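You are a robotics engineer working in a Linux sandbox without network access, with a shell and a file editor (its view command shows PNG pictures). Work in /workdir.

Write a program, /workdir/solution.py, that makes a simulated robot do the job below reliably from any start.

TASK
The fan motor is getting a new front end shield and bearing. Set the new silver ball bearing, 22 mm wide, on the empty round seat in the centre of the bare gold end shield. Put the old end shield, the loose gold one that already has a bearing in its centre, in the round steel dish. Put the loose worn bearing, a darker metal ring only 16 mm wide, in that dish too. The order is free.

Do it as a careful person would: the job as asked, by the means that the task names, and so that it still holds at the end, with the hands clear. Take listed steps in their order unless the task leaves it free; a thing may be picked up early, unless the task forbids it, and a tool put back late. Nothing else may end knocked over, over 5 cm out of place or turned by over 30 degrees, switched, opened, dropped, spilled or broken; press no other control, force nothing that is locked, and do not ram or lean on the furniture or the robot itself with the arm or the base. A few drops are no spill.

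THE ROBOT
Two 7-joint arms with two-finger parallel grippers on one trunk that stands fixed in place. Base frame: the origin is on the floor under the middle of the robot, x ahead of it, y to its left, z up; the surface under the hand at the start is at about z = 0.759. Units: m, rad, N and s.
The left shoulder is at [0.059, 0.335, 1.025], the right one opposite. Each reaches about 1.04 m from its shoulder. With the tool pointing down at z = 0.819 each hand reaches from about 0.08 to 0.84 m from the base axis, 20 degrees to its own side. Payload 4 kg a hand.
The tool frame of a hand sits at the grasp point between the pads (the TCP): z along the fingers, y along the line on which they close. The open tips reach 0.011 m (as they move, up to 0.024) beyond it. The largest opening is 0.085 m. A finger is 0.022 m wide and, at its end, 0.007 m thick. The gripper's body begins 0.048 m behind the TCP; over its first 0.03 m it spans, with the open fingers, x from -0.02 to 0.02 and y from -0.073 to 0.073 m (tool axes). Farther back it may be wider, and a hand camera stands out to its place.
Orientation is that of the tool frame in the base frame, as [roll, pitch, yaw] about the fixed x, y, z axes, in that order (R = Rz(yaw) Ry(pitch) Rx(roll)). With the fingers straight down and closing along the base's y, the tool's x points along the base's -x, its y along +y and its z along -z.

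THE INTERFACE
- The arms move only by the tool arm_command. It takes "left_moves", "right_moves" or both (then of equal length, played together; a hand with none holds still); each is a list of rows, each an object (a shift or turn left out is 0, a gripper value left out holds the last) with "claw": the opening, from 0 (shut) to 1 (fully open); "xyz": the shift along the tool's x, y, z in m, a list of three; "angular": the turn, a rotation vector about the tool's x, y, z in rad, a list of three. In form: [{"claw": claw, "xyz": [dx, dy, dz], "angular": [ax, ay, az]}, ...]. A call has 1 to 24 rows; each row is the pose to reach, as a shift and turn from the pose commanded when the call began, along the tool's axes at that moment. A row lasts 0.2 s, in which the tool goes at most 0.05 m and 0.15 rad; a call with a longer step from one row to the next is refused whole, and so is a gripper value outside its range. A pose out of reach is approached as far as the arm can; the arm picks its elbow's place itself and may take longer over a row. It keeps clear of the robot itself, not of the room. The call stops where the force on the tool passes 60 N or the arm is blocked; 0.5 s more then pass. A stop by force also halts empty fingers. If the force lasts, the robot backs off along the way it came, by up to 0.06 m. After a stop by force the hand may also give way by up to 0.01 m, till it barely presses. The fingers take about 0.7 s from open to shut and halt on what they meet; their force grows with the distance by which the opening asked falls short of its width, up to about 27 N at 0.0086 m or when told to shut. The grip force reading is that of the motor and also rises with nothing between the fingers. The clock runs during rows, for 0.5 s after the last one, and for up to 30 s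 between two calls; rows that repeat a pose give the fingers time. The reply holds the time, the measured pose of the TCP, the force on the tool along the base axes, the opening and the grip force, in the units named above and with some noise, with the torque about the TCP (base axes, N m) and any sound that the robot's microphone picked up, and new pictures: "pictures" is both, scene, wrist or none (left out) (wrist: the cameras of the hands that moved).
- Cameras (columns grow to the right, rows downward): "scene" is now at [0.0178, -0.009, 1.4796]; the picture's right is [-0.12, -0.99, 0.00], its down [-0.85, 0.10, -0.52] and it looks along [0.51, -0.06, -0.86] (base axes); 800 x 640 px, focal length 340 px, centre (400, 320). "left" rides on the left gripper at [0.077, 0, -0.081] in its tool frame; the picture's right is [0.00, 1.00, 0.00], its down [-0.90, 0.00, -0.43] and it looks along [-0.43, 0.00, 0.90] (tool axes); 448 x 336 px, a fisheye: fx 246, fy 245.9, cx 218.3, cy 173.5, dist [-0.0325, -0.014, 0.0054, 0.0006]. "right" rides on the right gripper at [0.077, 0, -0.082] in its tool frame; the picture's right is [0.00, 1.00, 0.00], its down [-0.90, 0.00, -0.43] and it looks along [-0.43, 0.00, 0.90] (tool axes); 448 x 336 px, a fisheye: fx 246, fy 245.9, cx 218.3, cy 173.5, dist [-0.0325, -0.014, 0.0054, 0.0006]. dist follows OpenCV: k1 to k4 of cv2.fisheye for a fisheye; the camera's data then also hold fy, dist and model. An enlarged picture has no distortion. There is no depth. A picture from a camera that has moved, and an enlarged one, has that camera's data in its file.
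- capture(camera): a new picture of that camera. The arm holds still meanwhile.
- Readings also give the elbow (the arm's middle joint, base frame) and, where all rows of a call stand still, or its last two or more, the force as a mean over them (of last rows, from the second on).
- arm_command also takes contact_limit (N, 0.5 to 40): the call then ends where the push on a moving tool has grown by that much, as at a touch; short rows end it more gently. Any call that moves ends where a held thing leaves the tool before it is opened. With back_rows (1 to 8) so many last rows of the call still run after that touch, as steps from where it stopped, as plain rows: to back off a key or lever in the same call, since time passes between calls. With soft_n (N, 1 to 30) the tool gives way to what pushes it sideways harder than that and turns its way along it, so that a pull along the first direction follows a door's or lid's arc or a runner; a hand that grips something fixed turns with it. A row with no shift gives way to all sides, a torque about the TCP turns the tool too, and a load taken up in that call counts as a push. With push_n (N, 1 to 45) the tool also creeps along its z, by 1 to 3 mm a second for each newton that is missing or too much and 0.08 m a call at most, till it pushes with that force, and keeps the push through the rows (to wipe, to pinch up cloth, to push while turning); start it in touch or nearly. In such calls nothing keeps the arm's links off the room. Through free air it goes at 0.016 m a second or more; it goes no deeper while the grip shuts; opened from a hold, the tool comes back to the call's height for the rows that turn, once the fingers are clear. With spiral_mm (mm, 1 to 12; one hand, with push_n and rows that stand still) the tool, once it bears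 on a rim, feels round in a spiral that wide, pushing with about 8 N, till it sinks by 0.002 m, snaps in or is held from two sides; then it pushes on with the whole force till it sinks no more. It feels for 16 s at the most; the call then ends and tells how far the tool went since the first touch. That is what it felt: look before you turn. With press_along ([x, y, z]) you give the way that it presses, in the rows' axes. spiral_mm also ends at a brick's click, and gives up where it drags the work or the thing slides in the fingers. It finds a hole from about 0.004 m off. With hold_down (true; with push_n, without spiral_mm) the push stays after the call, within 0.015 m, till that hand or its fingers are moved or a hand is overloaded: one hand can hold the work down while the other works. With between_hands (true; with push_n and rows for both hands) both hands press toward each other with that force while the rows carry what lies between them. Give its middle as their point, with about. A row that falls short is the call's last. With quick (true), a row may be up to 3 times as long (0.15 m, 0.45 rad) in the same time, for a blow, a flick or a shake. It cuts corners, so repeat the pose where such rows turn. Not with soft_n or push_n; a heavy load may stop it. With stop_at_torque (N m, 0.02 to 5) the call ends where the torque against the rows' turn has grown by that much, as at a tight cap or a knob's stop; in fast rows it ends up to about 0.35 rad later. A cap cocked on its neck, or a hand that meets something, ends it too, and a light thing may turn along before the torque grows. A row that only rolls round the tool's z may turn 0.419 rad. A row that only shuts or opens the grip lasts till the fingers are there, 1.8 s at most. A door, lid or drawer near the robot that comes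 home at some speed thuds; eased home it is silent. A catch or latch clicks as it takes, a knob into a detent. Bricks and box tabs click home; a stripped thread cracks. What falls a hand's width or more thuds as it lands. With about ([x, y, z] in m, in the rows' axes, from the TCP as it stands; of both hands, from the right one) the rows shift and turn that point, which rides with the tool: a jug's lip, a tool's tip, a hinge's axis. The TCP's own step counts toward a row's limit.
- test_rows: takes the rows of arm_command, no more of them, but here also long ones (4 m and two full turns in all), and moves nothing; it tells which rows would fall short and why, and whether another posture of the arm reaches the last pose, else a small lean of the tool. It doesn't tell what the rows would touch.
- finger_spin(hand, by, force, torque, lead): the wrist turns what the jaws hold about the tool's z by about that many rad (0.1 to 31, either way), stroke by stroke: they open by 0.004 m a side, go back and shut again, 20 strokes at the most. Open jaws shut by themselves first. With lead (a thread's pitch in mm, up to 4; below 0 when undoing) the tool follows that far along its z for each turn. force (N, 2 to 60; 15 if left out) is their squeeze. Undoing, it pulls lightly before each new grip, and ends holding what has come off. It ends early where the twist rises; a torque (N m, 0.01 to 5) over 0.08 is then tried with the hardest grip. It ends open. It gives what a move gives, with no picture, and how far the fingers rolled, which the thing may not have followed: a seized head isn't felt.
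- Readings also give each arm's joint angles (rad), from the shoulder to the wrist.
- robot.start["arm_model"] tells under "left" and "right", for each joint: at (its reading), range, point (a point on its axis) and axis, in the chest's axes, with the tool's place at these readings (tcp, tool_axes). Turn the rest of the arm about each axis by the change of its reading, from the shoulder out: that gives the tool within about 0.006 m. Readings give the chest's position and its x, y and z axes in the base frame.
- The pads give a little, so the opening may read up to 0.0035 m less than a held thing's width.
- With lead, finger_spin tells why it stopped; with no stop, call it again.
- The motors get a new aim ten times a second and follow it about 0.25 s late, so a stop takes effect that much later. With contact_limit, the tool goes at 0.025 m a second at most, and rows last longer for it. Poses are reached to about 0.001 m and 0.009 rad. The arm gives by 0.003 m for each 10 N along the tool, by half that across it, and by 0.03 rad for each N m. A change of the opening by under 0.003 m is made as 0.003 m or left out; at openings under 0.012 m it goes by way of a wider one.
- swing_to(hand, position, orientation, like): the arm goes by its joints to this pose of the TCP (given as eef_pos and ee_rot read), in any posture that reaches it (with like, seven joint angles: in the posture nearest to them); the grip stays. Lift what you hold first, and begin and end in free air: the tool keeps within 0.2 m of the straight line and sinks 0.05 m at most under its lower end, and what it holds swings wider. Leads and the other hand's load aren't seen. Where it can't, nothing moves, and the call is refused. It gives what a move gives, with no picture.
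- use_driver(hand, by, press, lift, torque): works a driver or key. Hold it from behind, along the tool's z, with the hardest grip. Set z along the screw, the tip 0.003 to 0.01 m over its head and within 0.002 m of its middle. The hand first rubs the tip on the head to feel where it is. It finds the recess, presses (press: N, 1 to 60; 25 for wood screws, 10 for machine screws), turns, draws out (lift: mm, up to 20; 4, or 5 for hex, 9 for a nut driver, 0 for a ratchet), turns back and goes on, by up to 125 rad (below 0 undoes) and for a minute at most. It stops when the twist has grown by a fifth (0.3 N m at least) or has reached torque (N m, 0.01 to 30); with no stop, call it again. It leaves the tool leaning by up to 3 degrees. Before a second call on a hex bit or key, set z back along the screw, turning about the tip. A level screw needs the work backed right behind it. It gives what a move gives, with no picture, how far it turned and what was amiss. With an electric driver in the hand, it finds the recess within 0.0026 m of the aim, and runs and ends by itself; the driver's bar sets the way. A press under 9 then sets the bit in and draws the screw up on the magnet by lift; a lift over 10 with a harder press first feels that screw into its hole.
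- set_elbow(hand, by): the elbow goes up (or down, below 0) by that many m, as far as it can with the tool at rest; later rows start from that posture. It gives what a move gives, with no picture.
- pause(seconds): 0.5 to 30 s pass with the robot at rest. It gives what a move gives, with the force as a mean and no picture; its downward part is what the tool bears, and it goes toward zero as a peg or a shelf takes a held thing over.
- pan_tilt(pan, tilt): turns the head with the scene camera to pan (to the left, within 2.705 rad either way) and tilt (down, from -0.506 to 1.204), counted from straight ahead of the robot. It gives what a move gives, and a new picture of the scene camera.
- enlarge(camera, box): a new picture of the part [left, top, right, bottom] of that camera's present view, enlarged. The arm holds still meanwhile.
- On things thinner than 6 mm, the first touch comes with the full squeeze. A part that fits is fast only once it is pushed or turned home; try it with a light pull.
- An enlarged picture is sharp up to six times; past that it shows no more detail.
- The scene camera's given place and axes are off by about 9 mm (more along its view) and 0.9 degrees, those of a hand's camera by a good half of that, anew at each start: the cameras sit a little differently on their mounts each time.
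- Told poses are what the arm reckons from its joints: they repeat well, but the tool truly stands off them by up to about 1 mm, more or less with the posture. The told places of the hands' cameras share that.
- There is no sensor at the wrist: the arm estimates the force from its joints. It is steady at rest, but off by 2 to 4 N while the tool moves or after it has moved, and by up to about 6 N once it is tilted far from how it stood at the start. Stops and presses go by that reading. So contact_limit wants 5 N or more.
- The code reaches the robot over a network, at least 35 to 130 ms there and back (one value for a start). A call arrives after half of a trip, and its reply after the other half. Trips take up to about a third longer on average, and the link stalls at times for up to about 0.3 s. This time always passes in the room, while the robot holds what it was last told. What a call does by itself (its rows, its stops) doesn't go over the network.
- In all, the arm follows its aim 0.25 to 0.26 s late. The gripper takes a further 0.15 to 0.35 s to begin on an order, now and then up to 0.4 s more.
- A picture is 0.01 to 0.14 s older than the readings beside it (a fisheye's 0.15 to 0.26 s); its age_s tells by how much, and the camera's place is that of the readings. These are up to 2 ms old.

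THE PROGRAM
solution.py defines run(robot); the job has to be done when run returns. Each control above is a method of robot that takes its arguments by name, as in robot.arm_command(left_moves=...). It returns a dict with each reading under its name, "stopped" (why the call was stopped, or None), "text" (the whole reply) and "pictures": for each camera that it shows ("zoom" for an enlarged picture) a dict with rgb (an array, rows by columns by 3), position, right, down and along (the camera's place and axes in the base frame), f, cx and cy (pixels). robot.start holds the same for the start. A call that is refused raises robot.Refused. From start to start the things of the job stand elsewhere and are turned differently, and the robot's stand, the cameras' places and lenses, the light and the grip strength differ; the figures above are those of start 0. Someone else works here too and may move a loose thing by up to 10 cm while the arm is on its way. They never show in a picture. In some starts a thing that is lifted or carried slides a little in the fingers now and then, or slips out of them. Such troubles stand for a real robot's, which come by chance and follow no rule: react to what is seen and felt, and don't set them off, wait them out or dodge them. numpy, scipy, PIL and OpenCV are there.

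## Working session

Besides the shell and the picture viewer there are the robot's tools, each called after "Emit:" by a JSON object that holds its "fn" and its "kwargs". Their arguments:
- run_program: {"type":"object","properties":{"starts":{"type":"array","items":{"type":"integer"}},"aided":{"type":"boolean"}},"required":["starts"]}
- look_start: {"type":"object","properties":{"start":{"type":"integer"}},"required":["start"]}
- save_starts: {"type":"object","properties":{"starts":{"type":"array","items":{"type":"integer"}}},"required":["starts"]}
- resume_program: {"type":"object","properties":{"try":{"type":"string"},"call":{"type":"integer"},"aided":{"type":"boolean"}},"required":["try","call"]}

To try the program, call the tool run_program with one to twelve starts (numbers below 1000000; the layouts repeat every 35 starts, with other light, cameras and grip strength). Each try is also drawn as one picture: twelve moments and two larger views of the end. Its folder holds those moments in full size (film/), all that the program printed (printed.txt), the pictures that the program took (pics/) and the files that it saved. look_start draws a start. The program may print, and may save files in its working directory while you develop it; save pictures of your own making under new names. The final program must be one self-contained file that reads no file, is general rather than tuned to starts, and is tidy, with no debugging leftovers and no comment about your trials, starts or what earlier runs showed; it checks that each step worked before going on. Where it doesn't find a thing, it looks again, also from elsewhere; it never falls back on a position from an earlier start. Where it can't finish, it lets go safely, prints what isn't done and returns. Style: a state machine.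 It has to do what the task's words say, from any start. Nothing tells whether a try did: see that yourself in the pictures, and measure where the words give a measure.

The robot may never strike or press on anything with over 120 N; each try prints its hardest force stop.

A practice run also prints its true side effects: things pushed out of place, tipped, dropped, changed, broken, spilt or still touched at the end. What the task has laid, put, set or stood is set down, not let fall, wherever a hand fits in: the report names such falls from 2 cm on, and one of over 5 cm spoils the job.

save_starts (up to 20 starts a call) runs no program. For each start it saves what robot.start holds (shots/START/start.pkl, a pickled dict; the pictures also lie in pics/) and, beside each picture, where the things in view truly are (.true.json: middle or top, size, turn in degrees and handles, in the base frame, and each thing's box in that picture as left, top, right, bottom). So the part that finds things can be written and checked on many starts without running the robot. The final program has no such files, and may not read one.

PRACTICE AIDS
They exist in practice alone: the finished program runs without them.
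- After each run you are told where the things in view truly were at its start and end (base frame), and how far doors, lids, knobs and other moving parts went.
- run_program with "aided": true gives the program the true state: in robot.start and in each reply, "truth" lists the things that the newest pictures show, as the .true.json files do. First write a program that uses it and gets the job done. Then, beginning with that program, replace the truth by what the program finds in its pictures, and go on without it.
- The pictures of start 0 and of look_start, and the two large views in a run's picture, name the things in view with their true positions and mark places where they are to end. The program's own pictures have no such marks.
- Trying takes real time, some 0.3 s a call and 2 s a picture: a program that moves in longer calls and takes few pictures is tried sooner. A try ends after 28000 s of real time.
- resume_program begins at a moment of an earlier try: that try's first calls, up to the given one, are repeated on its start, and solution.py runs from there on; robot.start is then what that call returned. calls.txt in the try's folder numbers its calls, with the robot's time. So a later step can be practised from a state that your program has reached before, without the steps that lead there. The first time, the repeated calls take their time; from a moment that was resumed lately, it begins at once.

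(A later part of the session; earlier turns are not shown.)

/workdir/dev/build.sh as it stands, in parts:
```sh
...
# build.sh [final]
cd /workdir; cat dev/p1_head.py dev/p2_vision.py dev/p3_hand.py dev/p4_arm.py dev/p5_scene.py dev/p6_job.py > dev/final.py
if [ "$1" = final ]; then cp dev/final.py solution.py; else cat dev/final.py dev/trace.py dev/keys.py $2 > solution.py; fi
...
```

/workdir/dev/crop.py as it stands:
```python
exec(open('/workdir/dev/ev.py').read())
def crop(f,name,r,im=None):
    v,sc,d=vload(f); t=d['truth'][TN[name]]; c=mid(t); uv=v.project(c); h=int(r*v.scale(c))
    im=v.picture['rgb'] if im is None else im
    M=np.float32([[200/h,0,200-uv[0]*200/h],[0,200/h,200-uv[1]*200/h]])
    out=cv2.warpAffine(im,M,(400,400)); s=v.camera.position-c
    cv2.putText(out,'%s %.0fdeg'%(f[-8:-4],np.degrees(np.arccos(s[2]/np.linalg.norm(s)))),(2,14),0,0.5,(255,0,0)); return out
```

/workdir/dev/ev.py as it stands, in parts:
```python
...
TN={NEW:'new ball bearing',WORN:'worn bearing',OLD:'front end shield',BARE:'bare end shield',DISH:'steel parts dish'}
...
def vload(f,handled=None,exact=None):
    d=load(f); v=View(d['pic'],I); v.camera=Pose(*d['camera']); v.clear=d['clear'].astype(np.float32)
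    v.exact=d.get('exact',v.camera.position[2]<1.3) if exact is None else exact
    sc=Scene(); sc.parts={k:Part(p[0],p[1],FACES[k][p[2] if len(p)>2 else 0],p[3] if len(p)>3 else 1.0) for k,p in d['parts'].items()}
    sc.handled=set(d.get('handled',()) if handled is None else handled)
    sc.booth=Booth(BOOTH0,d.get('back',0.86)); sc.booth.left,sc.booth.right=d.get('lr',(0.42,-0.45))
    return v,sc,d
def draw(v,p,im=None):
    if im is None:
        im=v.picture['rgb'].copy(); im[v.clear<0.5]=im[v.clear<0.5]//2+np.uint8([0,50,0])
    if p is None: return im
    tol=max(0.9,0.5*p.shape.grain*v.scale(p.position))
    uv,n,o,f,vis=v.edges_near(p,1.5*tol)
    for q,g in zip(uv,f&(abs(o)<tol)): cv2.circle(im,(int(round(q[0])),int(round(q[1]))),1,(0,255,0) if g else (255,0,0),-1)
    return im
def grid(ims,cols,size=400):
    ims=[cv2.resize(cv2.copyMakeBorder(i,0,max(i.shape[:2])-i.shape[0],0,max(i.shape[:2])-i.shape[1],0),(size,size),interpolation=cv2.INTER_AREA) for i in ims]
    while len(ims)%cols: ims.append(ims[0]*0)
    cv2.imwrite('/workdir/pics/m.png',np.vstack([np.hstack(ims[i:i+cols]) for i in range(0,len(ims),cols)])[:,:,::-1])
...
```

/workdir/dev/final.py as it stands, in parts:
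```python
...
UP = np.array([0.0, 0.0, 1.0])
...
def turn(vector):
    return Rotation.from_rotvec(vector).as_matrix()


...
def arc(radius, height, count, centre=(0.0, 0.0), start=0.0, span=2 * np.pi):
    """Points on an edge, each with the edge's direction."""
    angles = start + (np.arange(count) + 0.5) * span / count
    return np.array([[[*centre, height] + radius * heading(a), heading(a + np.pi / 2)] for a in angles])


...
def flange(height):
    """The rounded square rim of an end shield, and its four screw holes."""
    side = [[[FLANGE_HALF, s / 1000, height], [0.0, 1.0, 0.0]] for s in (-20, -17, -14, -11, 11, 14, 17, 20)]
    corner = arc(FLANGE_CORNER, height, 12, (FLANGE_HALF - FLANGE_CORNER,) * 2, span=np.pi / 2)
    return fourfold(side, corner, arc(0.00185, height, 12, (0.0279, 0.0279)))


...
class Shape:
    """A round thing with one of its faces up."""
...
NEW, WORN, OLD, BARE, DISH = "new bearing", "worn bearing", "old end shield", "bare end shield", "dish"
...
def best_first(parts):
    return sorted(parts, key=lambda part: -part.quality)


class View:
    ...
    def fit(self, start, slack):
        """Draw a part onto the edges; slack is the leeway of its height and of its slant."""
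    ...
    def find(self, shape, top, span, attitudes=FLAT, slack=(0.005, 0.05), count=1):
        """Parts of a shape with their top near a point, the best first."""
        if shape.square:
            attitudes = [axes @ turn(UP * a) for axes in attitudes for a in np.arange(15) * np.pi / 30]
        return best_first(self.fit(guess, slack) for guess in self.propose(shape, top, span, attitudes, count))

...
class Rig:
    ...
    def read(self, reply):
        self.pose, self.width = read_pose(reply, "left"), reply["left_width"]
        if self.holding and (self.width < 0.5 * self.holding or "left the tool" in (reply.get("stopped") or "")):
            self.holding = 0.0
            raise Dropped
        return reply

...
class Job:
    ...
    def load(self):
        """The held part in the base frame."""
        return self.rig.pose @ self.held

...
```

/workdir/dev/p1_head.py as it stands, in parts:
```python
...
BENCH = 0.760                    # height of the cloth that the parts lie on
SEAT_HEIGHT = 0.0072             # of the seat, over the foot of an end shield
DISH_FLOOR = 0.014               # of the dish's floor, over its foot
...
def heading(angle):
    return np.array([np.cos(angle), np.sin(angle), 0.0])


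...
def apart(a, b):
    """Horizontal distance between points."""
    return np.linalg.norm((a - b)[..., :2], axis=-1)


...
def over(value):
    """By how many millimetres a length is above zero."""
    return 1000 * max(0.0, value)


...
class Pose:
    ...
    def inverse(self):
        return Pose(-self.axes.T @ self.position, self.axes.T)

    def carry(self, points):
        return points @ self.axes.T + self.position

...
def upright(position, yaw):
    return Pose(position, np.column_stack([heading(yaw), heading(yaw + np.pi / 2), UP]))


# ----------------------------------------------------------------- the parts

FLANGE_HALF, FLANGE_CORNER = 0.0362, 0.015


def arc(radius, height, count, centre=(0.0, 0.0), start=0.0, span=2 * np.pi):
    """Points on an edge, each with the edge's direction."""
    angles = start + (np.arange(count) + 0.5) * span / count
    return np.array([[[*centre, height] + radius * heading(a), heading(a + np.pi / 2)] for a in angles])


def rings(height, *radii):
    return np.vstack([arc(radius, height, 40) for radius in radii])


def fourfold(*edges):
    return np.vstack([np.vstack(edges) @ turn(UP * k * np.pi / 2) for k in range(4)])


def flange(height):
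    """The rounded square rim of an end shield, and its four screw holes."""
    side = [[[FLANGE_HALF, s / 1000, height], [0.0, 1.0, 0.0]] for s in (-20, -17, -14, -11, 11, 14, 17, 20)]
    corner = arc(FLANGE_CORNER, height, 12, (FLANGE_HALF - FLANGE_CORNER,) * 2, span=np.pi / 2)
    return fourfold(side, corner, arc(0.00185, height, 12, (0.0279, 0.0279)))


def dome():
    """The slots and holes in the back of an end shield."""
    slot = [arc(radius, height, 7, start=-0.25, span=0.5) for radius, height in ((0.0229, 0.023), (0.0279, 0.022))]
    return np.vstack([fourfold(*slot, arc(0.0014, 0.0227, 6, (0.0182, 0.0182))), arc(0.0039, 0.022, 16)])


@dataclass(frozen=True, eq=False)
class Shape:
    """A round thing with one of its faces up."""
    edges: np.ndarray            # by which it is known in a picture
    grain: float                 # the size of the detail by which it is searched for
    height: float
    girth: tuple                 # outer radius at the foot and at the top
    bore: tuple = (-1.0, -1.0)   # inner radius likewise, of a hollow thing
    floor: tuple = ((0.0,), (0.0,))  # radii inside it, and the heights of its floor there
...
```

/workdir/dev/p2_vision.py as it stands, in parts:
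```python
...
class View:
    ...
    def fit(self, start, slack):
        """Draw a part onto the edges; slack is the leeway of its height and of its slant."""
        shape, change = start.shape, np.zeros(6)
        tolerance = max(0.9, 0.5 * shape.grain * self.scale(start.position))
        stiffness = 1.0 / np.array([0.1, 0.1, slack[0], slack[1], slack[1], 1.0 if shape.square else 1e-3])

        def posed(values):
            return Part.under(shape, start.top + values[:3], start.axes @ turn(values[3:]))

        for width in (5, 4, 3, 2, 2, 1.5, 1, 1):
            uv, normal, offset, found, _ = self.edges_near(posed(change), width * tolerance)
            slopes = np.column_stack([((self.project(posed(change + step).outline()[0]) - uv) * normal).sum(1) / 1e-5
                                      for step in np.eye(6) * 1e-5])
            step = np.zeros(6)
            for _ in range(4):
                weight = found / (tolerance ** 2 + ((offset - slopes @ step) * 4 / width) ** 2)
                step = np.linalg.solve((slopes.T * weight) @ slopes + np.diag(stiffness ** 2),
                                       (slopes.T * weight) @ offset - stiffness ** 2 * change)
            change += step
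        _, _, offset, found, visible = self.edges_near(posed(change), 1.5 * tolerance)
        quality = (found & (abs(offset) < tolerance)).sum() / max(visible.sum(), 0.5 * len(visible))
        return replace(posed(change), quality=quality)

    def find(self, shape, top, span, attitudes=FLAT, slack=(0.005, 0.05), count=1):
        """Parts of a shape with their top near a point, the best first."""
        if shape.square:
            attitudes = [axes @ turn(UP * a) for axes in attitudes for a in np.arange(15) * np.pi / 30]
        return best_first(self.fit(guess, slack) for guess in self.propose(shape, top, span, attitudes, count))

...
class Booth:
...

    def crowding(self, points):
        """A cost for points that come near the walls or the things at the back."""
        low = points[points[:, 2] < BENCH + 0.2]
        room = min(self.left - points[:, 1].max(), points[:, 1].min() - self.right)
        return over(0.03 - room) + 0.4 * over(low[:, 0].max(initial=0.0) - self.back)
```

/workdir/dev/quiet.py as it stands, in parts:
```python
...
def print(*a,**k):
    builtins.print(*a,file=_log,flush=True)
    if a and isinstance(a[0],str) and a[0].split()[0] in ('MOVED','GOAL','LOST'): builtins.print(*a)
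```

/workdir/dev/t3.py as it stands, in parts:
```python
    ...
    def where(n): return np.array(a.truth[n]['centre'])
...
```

View /workdir/pics/m.png

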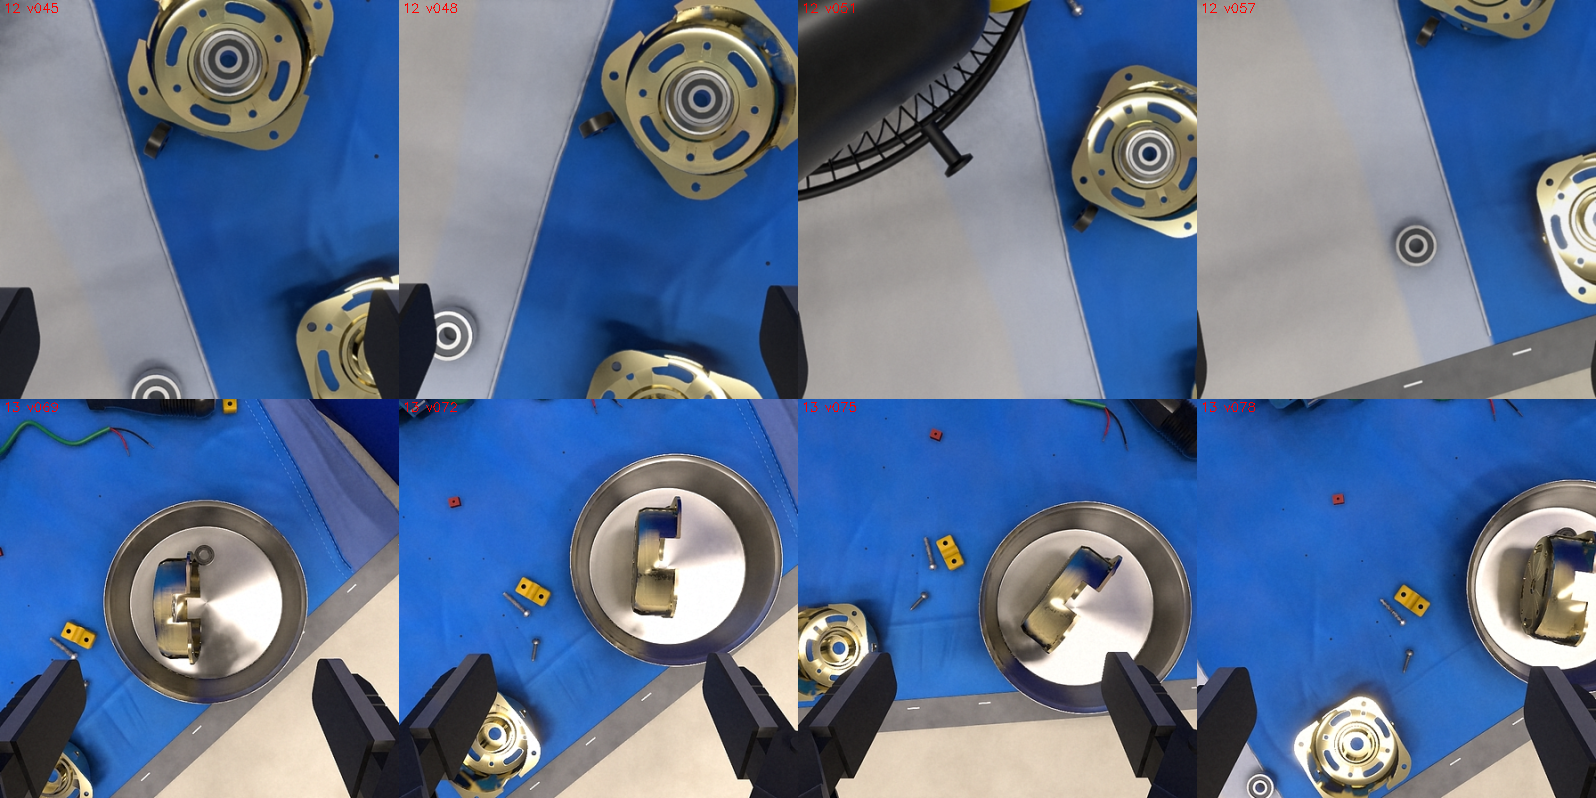

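```bash
cd /workdir; ls runs/014_start13/*.pkl | sed 's/.*\///;s/.pkl//' | tr '\n' ' '; python3 - <<'EOF'
exec(open('/workdir/dev/crop.py').read())
fs=[f for f in sorted(glob.glob('runs/014_start13/v*.pkl')) if int(f[-7:-4])>=69][:8]
grid([crop(f,OLD,0.055) for f in fs]+[crop('runs/014_start12/v%03d.pkl'%k,WORN,0.016) for k in (45,48,51,54,57,60,65,108)],4)
EOF
```

```text
v007 v009 v012 v015 v018 v021 v024 v027 v031 v038 v040 v049 v051 v054 v057 v061 v069 v072 v075 v078 v081 v084 v087 v092 v094 v097 v100 v103 v106 v109 v112 v115 v118 v121 v124 v127 v130 v133 v136 v139 v142 v147 v149 v153 v155 v158 v161 v165 v171 v173 v182 v184 v187 v189 v192 v197 v199 v202 v205 v208 v211 v214 v217 v220 v223 v226 v229 v232 v235 v238 v241 v244 v247 v252 v254 
```

View /workdir/pics/m.png

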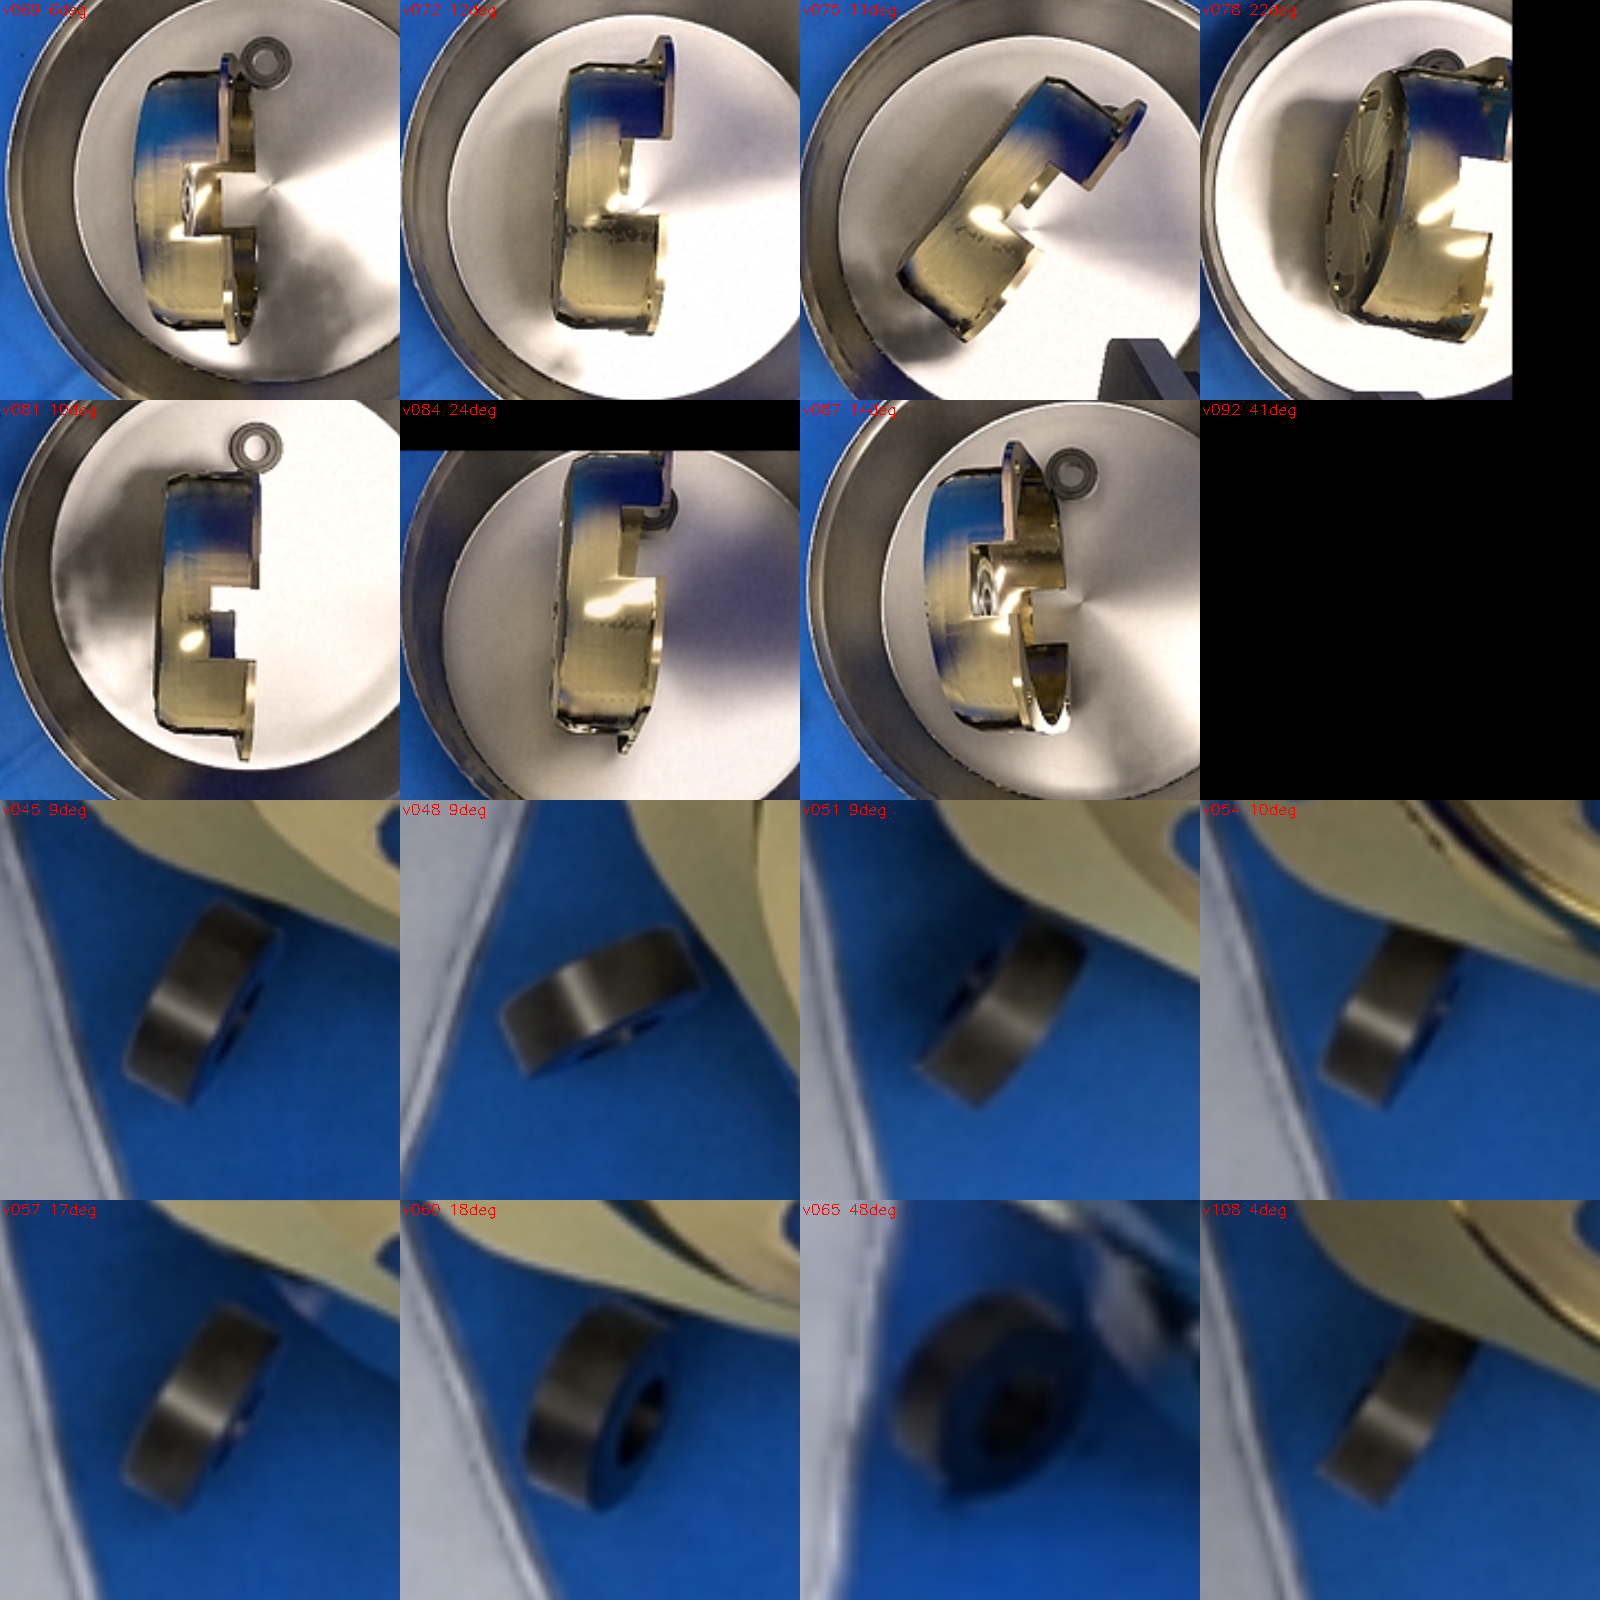

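```bash
cd /workdir; mkdir -p dev/v2 && cp dev/p?_*.py dev/final.py dev/v2/; python3 - <<'EOF'
import pickle
s=pickle.load(open('/workdir/shots/0/start.pkl','rb'))
m=s['arm_model']['left']
print({k:(v if k!='joints' else '') for k,v in m.items()} if isinstance(m,dict) else m)
try:
    for j in m['joints']: print(j['range'],j['at'])
except Exception as e: print(e)
EOF
cat > dev/e13.py <<'EOF'
# fit the standing shield's edge model
exec(open('/workdir/dev/crop.py').read())
def stood(edges,T,R):
    Q=turn([0,np.pi/2,0]); e=edges@Q.T; e[:,0]+=[-T/2,0,R]; return e
def upper(r,h,n): return arc(r,h,n,start=np.pi-1.15,span=2.3)
def ends(r,h0,h1,n): return np.array([[[-0.15*r,s*r*0.995,h],UP] for s in(-1,1) for h in np.linspace(h0,h1,n)])
def shield(rs=0.035,hs=0.004,hf=0.024,re=0.035,hg=0.0225):
    f=np.vstack([flange(hf),flange(hg)]); f=f[(f[:,0,0]<-0.027)&(np.hypot(*(abs(f[:,0,:2])-0.0279).T)>0.003)]
    e=np.vstack([f,upper(rs,hs,40),ends(re,0.006,0.02,14)])
    return Shape(stood(e,0.024,0.036),grain=0.0008,height=0.072,girth=(0.035,0.035),square=True)
V=[vload('runs/014_start13/v%03d.pkl'%k) for k in (69,72,75,81,84,87)]
t=V[0][2]['truth'][TN[OLD]]
sh=shield(); P=[]
for v,_,_ in V:
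    top=np.array([0.624,-0.153,0.845]); 
    c=best_first(p for k in range(4) for p in v.find(sh,top,0.01,(turn(UP*k*np.pi/2),),slack=(0.005,0.1)))
    P.append(c[0]); print([('%.2f'%p.quality,round(np.degrees(p.yaw))) for p in c],np.round(c[0].top,4),np.degrees(c[0].slant))
def score(**k): 
    s=shield(**k); return np.mean([v.fit(replace(p,shape=s),(0.003,0.1)).quality for (v,_,_),p in zip(V,P)])
best=dict(rs=0.035,hs=0.004,hf=0.024,re=0.035,hg=0.0225)
for it in range(2):
  for k,d in (('hs',0.0005),('rs',0.001),('re',0.0003),('hg',0.0003)):
    r=[(score(**{**best,k:best[k]+i*d}),best[k]+i*d) for i in range(-4,5)]; best[k]=max(r)[1]; print(k,['%.2f'%a for a,b in r],round(best[k],5))
sh=shield(**best)
grid([crop('runs/014_start13/v%03d.pkl'%k,OLD,0.05,draw(v,v.fit(replace(p,shape=sh),(0.003,0.1)))) for k,(v,_,_),p in zip((69,72,75,81,84,87),V,P)],3,500)
EOF
python3 dev/e13.py
```

```text
{'at': [-0.20525, 0.36024, -0.5414, 1.5516, 0.19234, 1.28474, 2.77891], 'range': [[-3.05433, 3.05433], [-2.19911, 2.19911], [-3.05433, 3.05433], [0.03491, 2.53073], [-3.05433, 3.05433], [-2.04204, 2.04204], [-3.05433, 3.05433]], 'point': [[0.06, 0.33, -0.1284], [0.0589, 0.3353, 0.0], [0.1302, 0.3566, 0.1969], [0.2009, 0.3658, 0.3949], [0.3859, 0.289, 0.3368], [0.4808, 0.2529, 0.3067], [0.4805, 0.2531, 0.1393]], 'axis': [[0.0, 0.0, -1.0], [-0.2039, 0.979, 0.0], [0.3451, 0.0719, 0.9358], [0.2974, 0.9373, -0.1816], [0.8967, -0.3395, -0.2841], [0.3546, 0.935, 0.0016], [-0.0014, 0.0022, -1.0]], 'slides': [False, False, False, False, False, False, False], 'tcp': [0.4803, 0.2534, -0.0028], 'tool_axes': [[-1.0, -0.0002, 0.0014], [-0.0002, 1.0, 0.0022], [-0.0014, 0.0022, -1.0]]}
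'joints'
[('0.48', -131), ('0.47', 48), ('0.23', 117), ('0.23', -5)] [ 0.6256 -0.1518  0.8441] 1.517441665227221
[('0.51', -133), ('0.37', 43), ('0.28', -36), ('0.25', 148)] [ 0.628  -0.1503  0.8492] 6.0749733395344885
[('0.51', -133), ('0.33', 43), ('0.23', -35), ('0.21', 149)] [ 0.6255 -0.1493  0.8468] 3.2439405524546197
[('0.36', 51), ('0.34', -134), ('0.22', 143), ('0.19', -49)] [ 0.6211 -0.1516  0.8532] 4.441957171599411
[('0.48', 43), ('0.44', -132), ('0.20', -30), ('0.17', 165)] [ 0.6224 -0.153   0.8466] 4.521593716973618
[('0.62', -132), ('0.53', 49), ('0.27', 145), ('0.25', -39)] [ 0.6245 -0.149   0.8448] 4.775856552419658
hs ['0.58', '0.61', '0.56', '0.51', '0.51', '0.49', '0.43', '0.38', '0.39'] 0.0025
rs ['0.60', '0.61', '0.60', '0.59', '0.61', '0.59', '0.55', '0.54', '0.53'] 0.035
re ['0.57', '0.57', '0.59', '0.60', '0.61', '0.59', '0.58', '0.59', '0.58'] 0.035
hg ['0.55', '0.56', '0.60', '0.62', '0.61', '0.57', '0.55', '0.53', '0.60'] 0.0222
hs ['0.59', '0.57', '0.62', '0.61', '0.62', '0.57', '0.54', '0.52', '0.50'] 0.0025
rs ['0.63', '0.63', '0.64', '0.62', '0.62', '0.60', '0.59', '0.57', '0.55'] 0.033
re ['0.58', '0.60', '0.62', '0.64', '0.64', '0.62', '0.61', '0.61', '0.59'] 0.0347
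hg ['0.57', '0.58', '0.60', '0.64', '0.64', '0.63', '0.58', '0.59', '0.58'] 0.0219
```

View /workdir/pics/m.png

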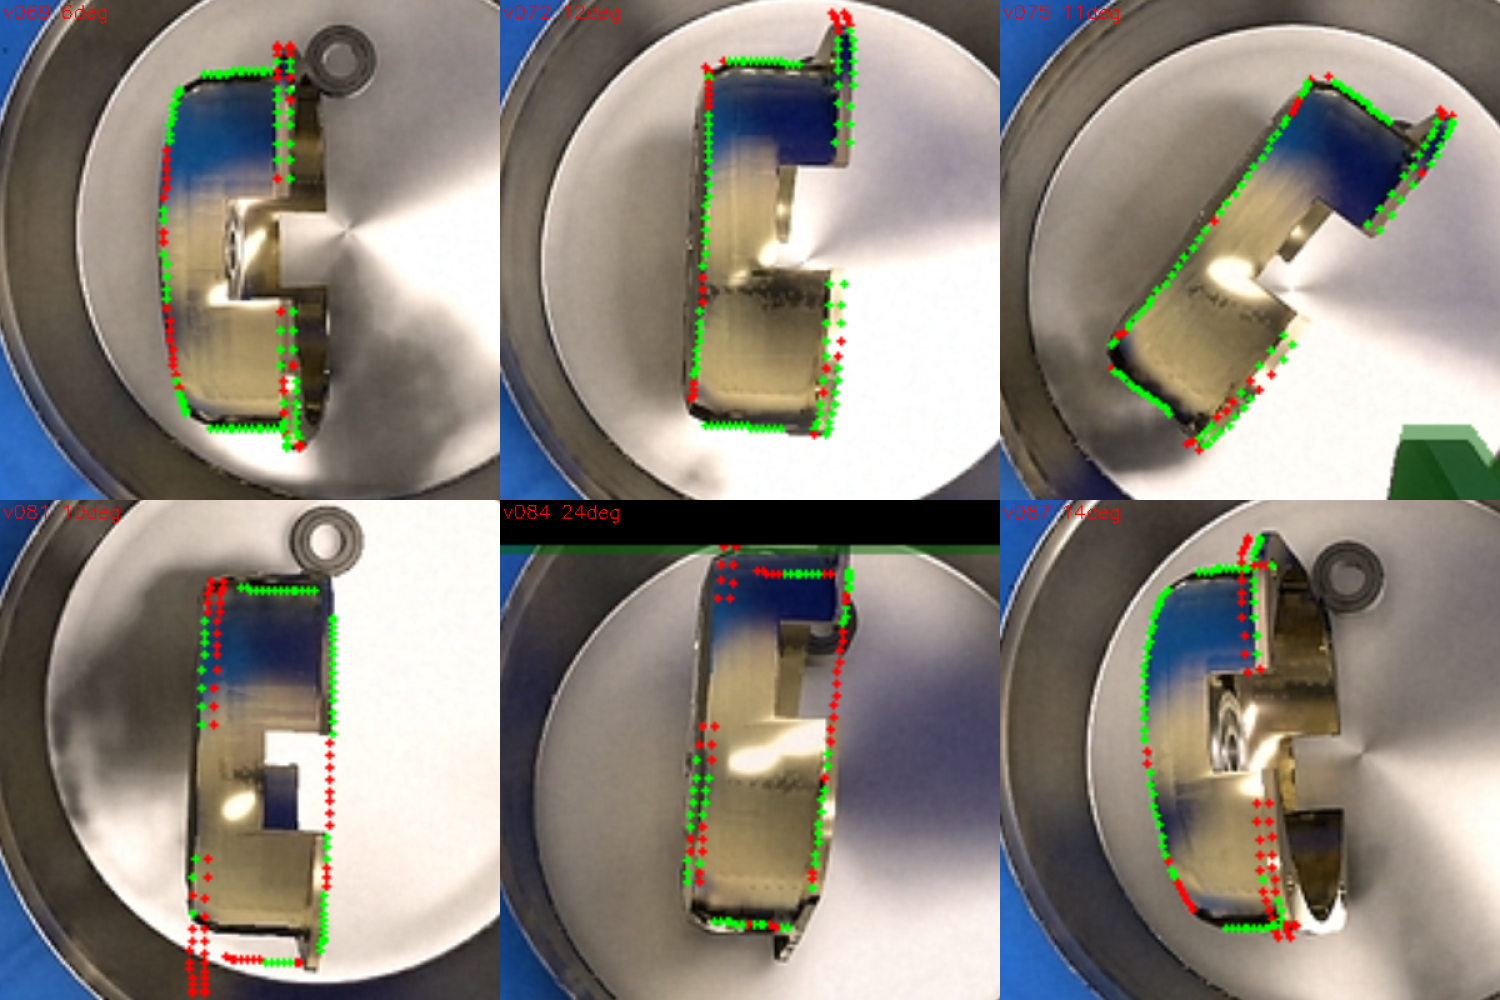

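```bash
cd /workdir; python3 - <<'EOF'
p='dev/p1_head.py'; s=open(p).read()
a=s.index("# ----------------------------------------------------------------- the parts")
s=s[:a]+'''# ----------------------------------------------------------------- the parts

FLANGE_HALF, FLANGE_CORNER = 0.0362, 0.015
QUARTER = turn([0.0, np.pi / 2, 0.0])


def arc(radius, height, count, centre=(0.0, 0.0), start=0.0, span=2 * np.pi):
    """Points on an edge, each with the edge's direction."""
    angles = start + (np.arange(count) + 0.5) * span / count
    return np.array([[[*centre, height] + radius * heading(a), heading(a + np.pi / 2)] for a in angles])


def rings(height, *radii):
    return np.vstack([arc(radius, height, 40) for radius in radii])


def fourfold(*edges):
    return np.vstack([np.vstack(edges) @ turn(UP * k * np.pi / 2) for k in range(4)])


def flange(height):
    """The rounded square rim of an end shield."""
    side = [[[FLANGE_HALF, s / 1000, height], [0.0, 1.0, 0.0]] for s in (-20, -17, -14, -11, 11, 14, 17, 20)]
    return fourfold(side, arc(FLANGE_CORNER, height, 12, (FLANGE_HALF - FLANGE_CORNER,) * 2, span=np.pi / 2))


def screw_holes(height):
    return fourfold(arc(0.00185, height, 12, (0.0279, 0.0279)))


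def vents():
    """The slots and holes in the back of an end shield."""
    slot = [arc(radius, height, 7, start=-0.25, span=0.5) for radius, height in ((0.0229, 0.023), (0.0279, 0.022))]
    return np.vstack([fourfold(*slot, arc(0.0014, 0.0227, 6, (0.0182, 0.0182))), arc(0.0039, 0.022, 16)])


@dataclass(frozen=True, eq=False)
class Shape:
    """A thing in one of the ways that it can lie."""
    edges: np.ndarray            # by which it is known from above
    grain: float                 # the size of the detail by which it is searched for
    height: float
    girth: tuple                 # outer radius at the foot and at the top
    bore: tuple = (-1.0, -1.0)   # inner radius likewise, of a hollow thing
    floor: tuple = ((0.0,), (0.0,))  # radii inside it, and the heights of its floor there
    box: tuple = ()              # half length, half width and corner radius, of a thing that isn't round
    period: float = 0.0          # the turn after which such a thing looks the same
    depths: tuple = ()           # under its top, to which the fingers may take it
    righted: "Shape" = None      # what it is after a quarter turn toward lying on its foot

    @property
    def radius(self):
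        return float(np.hypot(*self.edges[:, 0, :2].T).max())

    @property
    def stands(self):
        return self.period > np.pi / 2


def on_edge(shape, rims, depths, period=2 * np.pi):
    """A shape stood on its edge, with its top looking along x: the upper parts of its rims, and its flanks."""
    radius, half, rims = shape.girth[0], shape.height / 2, np.vstack(rims)
    flanks = [[[-0.15 * radius, side * 0.99 * radius, height], UP]
              for side in (-1, 1) for height in half * np.linspace(0.45, 1.6, 14)]
    edges = np.vstack([rims[rims[:, 0, 0] < -0.45 * abs(rims[:, 0, 1])], flanks]) @ QUARTER.T
    edges[:, 0] += [-half, 0.0, radius]
    return Shape(edges, shape.grain, 2 * radius, shape.girth, box=(half, radius, 0.002), period=period,
                 depths=tuple(radius + depth for depth in depths), righted=shape)


@dataclass
class Part(Pose):
    """A thing at a pose, with the origin in the middle of its foot."""
    shape: Shape = None
    quality: float = 0.0         # the share of its edges that showed in a picture

    @classmethod
    def under(cls, shape, top, axes):
        return cls(top - axes[:, 2] * shape.height, axes, shape)

    @property
    def top(self):
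        return self.carry(UP * self.shape.height)

    def righted(self):
        """The same thing at the same place, in the frame that a quarter turn brings upright."""
        shape, axes = self.shape.righted, self.axes @ QUARTER
        return Part.under(shape, (self.position + self.top + axes[:, 2] * shape.height) / 2, axes)

    def outline(self):
        """Its edge points and their directions."""
        return self.carry(self.shape.edges[:, 0]), self.shape.edges[:, 1] @ self.axes.T

    def hull(self):
        shape = self.shape
        foot = arc(shape.girth[0], 0.0, 24)[:, 0] * [shape.box[0] / shape.box[1] if shape.box else 1.0, 1.0, 1.0]
        return self.carry(np.vstack([shape.edges[::2, 0], foot]))

    def clearance(self, points):
        """How far the nearest of some points is from its wall; below 0 inside that."""
        shape, local = self.shape, self.inverse().carry(points)
        radius, z = np.hypot(local[:, 0], local[:, 1]), local[:, 2]
        outside = radius - np.interp(z, (0.0, shape.height), shape.girth)
        if shape.box:
            outside = np.hypot(*np.maximum(abs(local[:, :2]) - shape.box[:2] + shape.box[2], 0.0).T) - shape.box[2]
        inside = np.interp(z, (0.0, shape.height), shape.bore) - radius
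        return float(np.maximum(np.maximum(outside, inside), z - shape.height).min())

    def ground(self, points):
        """The height of its floor under each point that is inside it, else the bench's."""
        radius = apart(points, self.position)
        return np.where(radius < self.shape.bore[0], self.position[2] + np.interp(radius, *self.shape.floor), BENCH)


STEEL_DISH = Shape(np.vstack([arc(0.0743, 0.042, 120), arc(0.0627, DISH_FLOOR, 60)]), grain=0.0018, height=0.042,
                   girth=(0.066, 0.077), bore=(0.057, 0.071), floor=((0.0,), (DISH_FLOOR,)))

SHIELD = Shape(np.vstack([flange(0.023), screw_holes(0.023)]), grain=0.0008, height=0.024, girth=(0.035, 0.035),
               bore=(0.032, 0.032), floor=((0.003, 0.004, 0.016, 0.017), (SEAT_HEIGHT, 0.0082, 0.0082, 0.003)),
               box=(FLANGE_HALF, FLANGE_HALF, FLANGE_CORNER), period=np.pi / 2, depths=(0.013, 0.009))
SHIELD_ON_EDGE = on_edge(SHIELD, [flange(0.024), flange(0.022), arc(0.0335, 0.0025, 110)], depths=(0.01, 0.004))
SHIELD_ON_BACK = replace(SHIELD, edges=np.vstack([flange(0.001), screw_holes(0.001), vents()]), bore=(-1.0, -1.0),
                         depths=(0.018, 0.014), righted=SHIELD_ON_EDGE)

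BEARING = Shape(rings(0.007, 0.00392, 0.0058, 0.00911, 0.01065), grain=0.0004, height=0.007,
                girth=(0.011, 0.011), depths=(0.0045, 0.0037, 0.003, 0.0023))
BEARING_ON_EDGE = on_edge(BEARING, [arc(0.0108, 0.007, 60), arc(0.011, 0.001, 40), arc(0.00915, 0.0, 40)],
                          depths=(0.005, 0.003, 0.0015))
BEARING_ON_BACK = replace(BEARING, edges=np.vstack([rings(0.007, 0.00392, 0.00915), rings(0.006, 0.011)]),
                          righted=BEARING_ON_EDGE)

RING = Shape(np.vstack([arc(0.00395, 0.006, 30), arc(0.00795, 0.006, 60)]), grain=0.0004, height=0.006,
             girth=(0.008, 0.008), depths=(0.0042, 0.0035, 0.0028, 0.0021))
RING_ON_EDGE = on_edge(RING, [arc(0.008, 0.006, 50), arc(0.008, 0.0, 50)], depths=(0.004, 0.0025, 0.001), period=np.pi)

NEW, WORN, OLD, BARE, DISH = "new bearing", "worn bearing", "old end shield", "bare end shield", "dish"
SHAPES = {DISH: (STEEL_DISH,), OLD: (SHIELD, SHIELD_ON_BACK, SHIELD_ON_EDGE), BARE: (SHIELD,),
          NEW: (BEARING, BEARING_ON_BACK, BEARING_ON_EDGE), WORN: (RING, RING_ON_EDGE)}
DESTINATION = {WORN: DISH, OLD: DISH, NEW: BARE}


'''
open(p,'w').write(s)

p='dev/p2_vision.py'; s=open(p).read()
s=s.replace("1.0 if shape.square else 1e-3","1.0 if shape.period else 1e-3")
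s=s.replace('''        if shape.square:
            attitudes = [axes @ turn(UP * a) for axes in attitudes for a in np.arange(15) * np.pi / 30]
''','''        if shape.period:
            attitudes = [axes @ turn(UP * a) for axes in attitudes for a in np.arange(0.05, shape.period, np.pi / 30)]
''')
old=s[s.index("    def crowding(self"):]
s=s.replace(old,'''    def intrusion(self, points):
        """How far low points reach in among the tall things at the back."""
        return points[points[:, 2] < BENCH + 0.21, 0].max(initial=0.0) - self.back

    def crowding(self, points):
        """A cost for points that come near the walls or the things at the back."""
        room = min(self.left - points[:, 1].max(), points[:, 1].min() - self.right)
        return over(0.03 - room) + 0.4 * over(self.intrusion(points))


''')
open(p,'w').write(s)
EOF
tail -5 dev/p2_vision.py; head -3 dev/p3_hand.py; tail -4 dev/p3_hand.py | cat -A | cut -c1-80;  tail -4 dev/p4_arm.py | cat -A | cut -c1-80; tail -4 dev/p5_scene.py | cat -A | cut -c1-80
```

```text
        """A cost for points that come near the walls or the things at the back."""
        room = min(self.left - points[:, 1].max(), points[:, 1].min() - self.right)
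        return over(0.03 - room) + 0.4 * over(self.intrusion(points))


# ---------------------------------------------------------- the hand's shape

FULL_OPENING = 0.085
    fingers = np.arctan2(tool.axes[:, 2] @ heading(azimuth_of(wrist)), -tool.axe
    return 2 * over(stretch) + 15 * max(0.0, 0.25 - (forearm - fingers))$
$
$
            blockers = [*blockers, *(self.pose.carry(part) for part in hand_part
        return View(picture, correction, blockers, exact=camera == "left" and se
$
$
            risk += 8 * nearness$
        return paths[(risk[:, 1:] * apart(paths[:, 1:], paths[:, :-1])).sum(1).a
$
$
```

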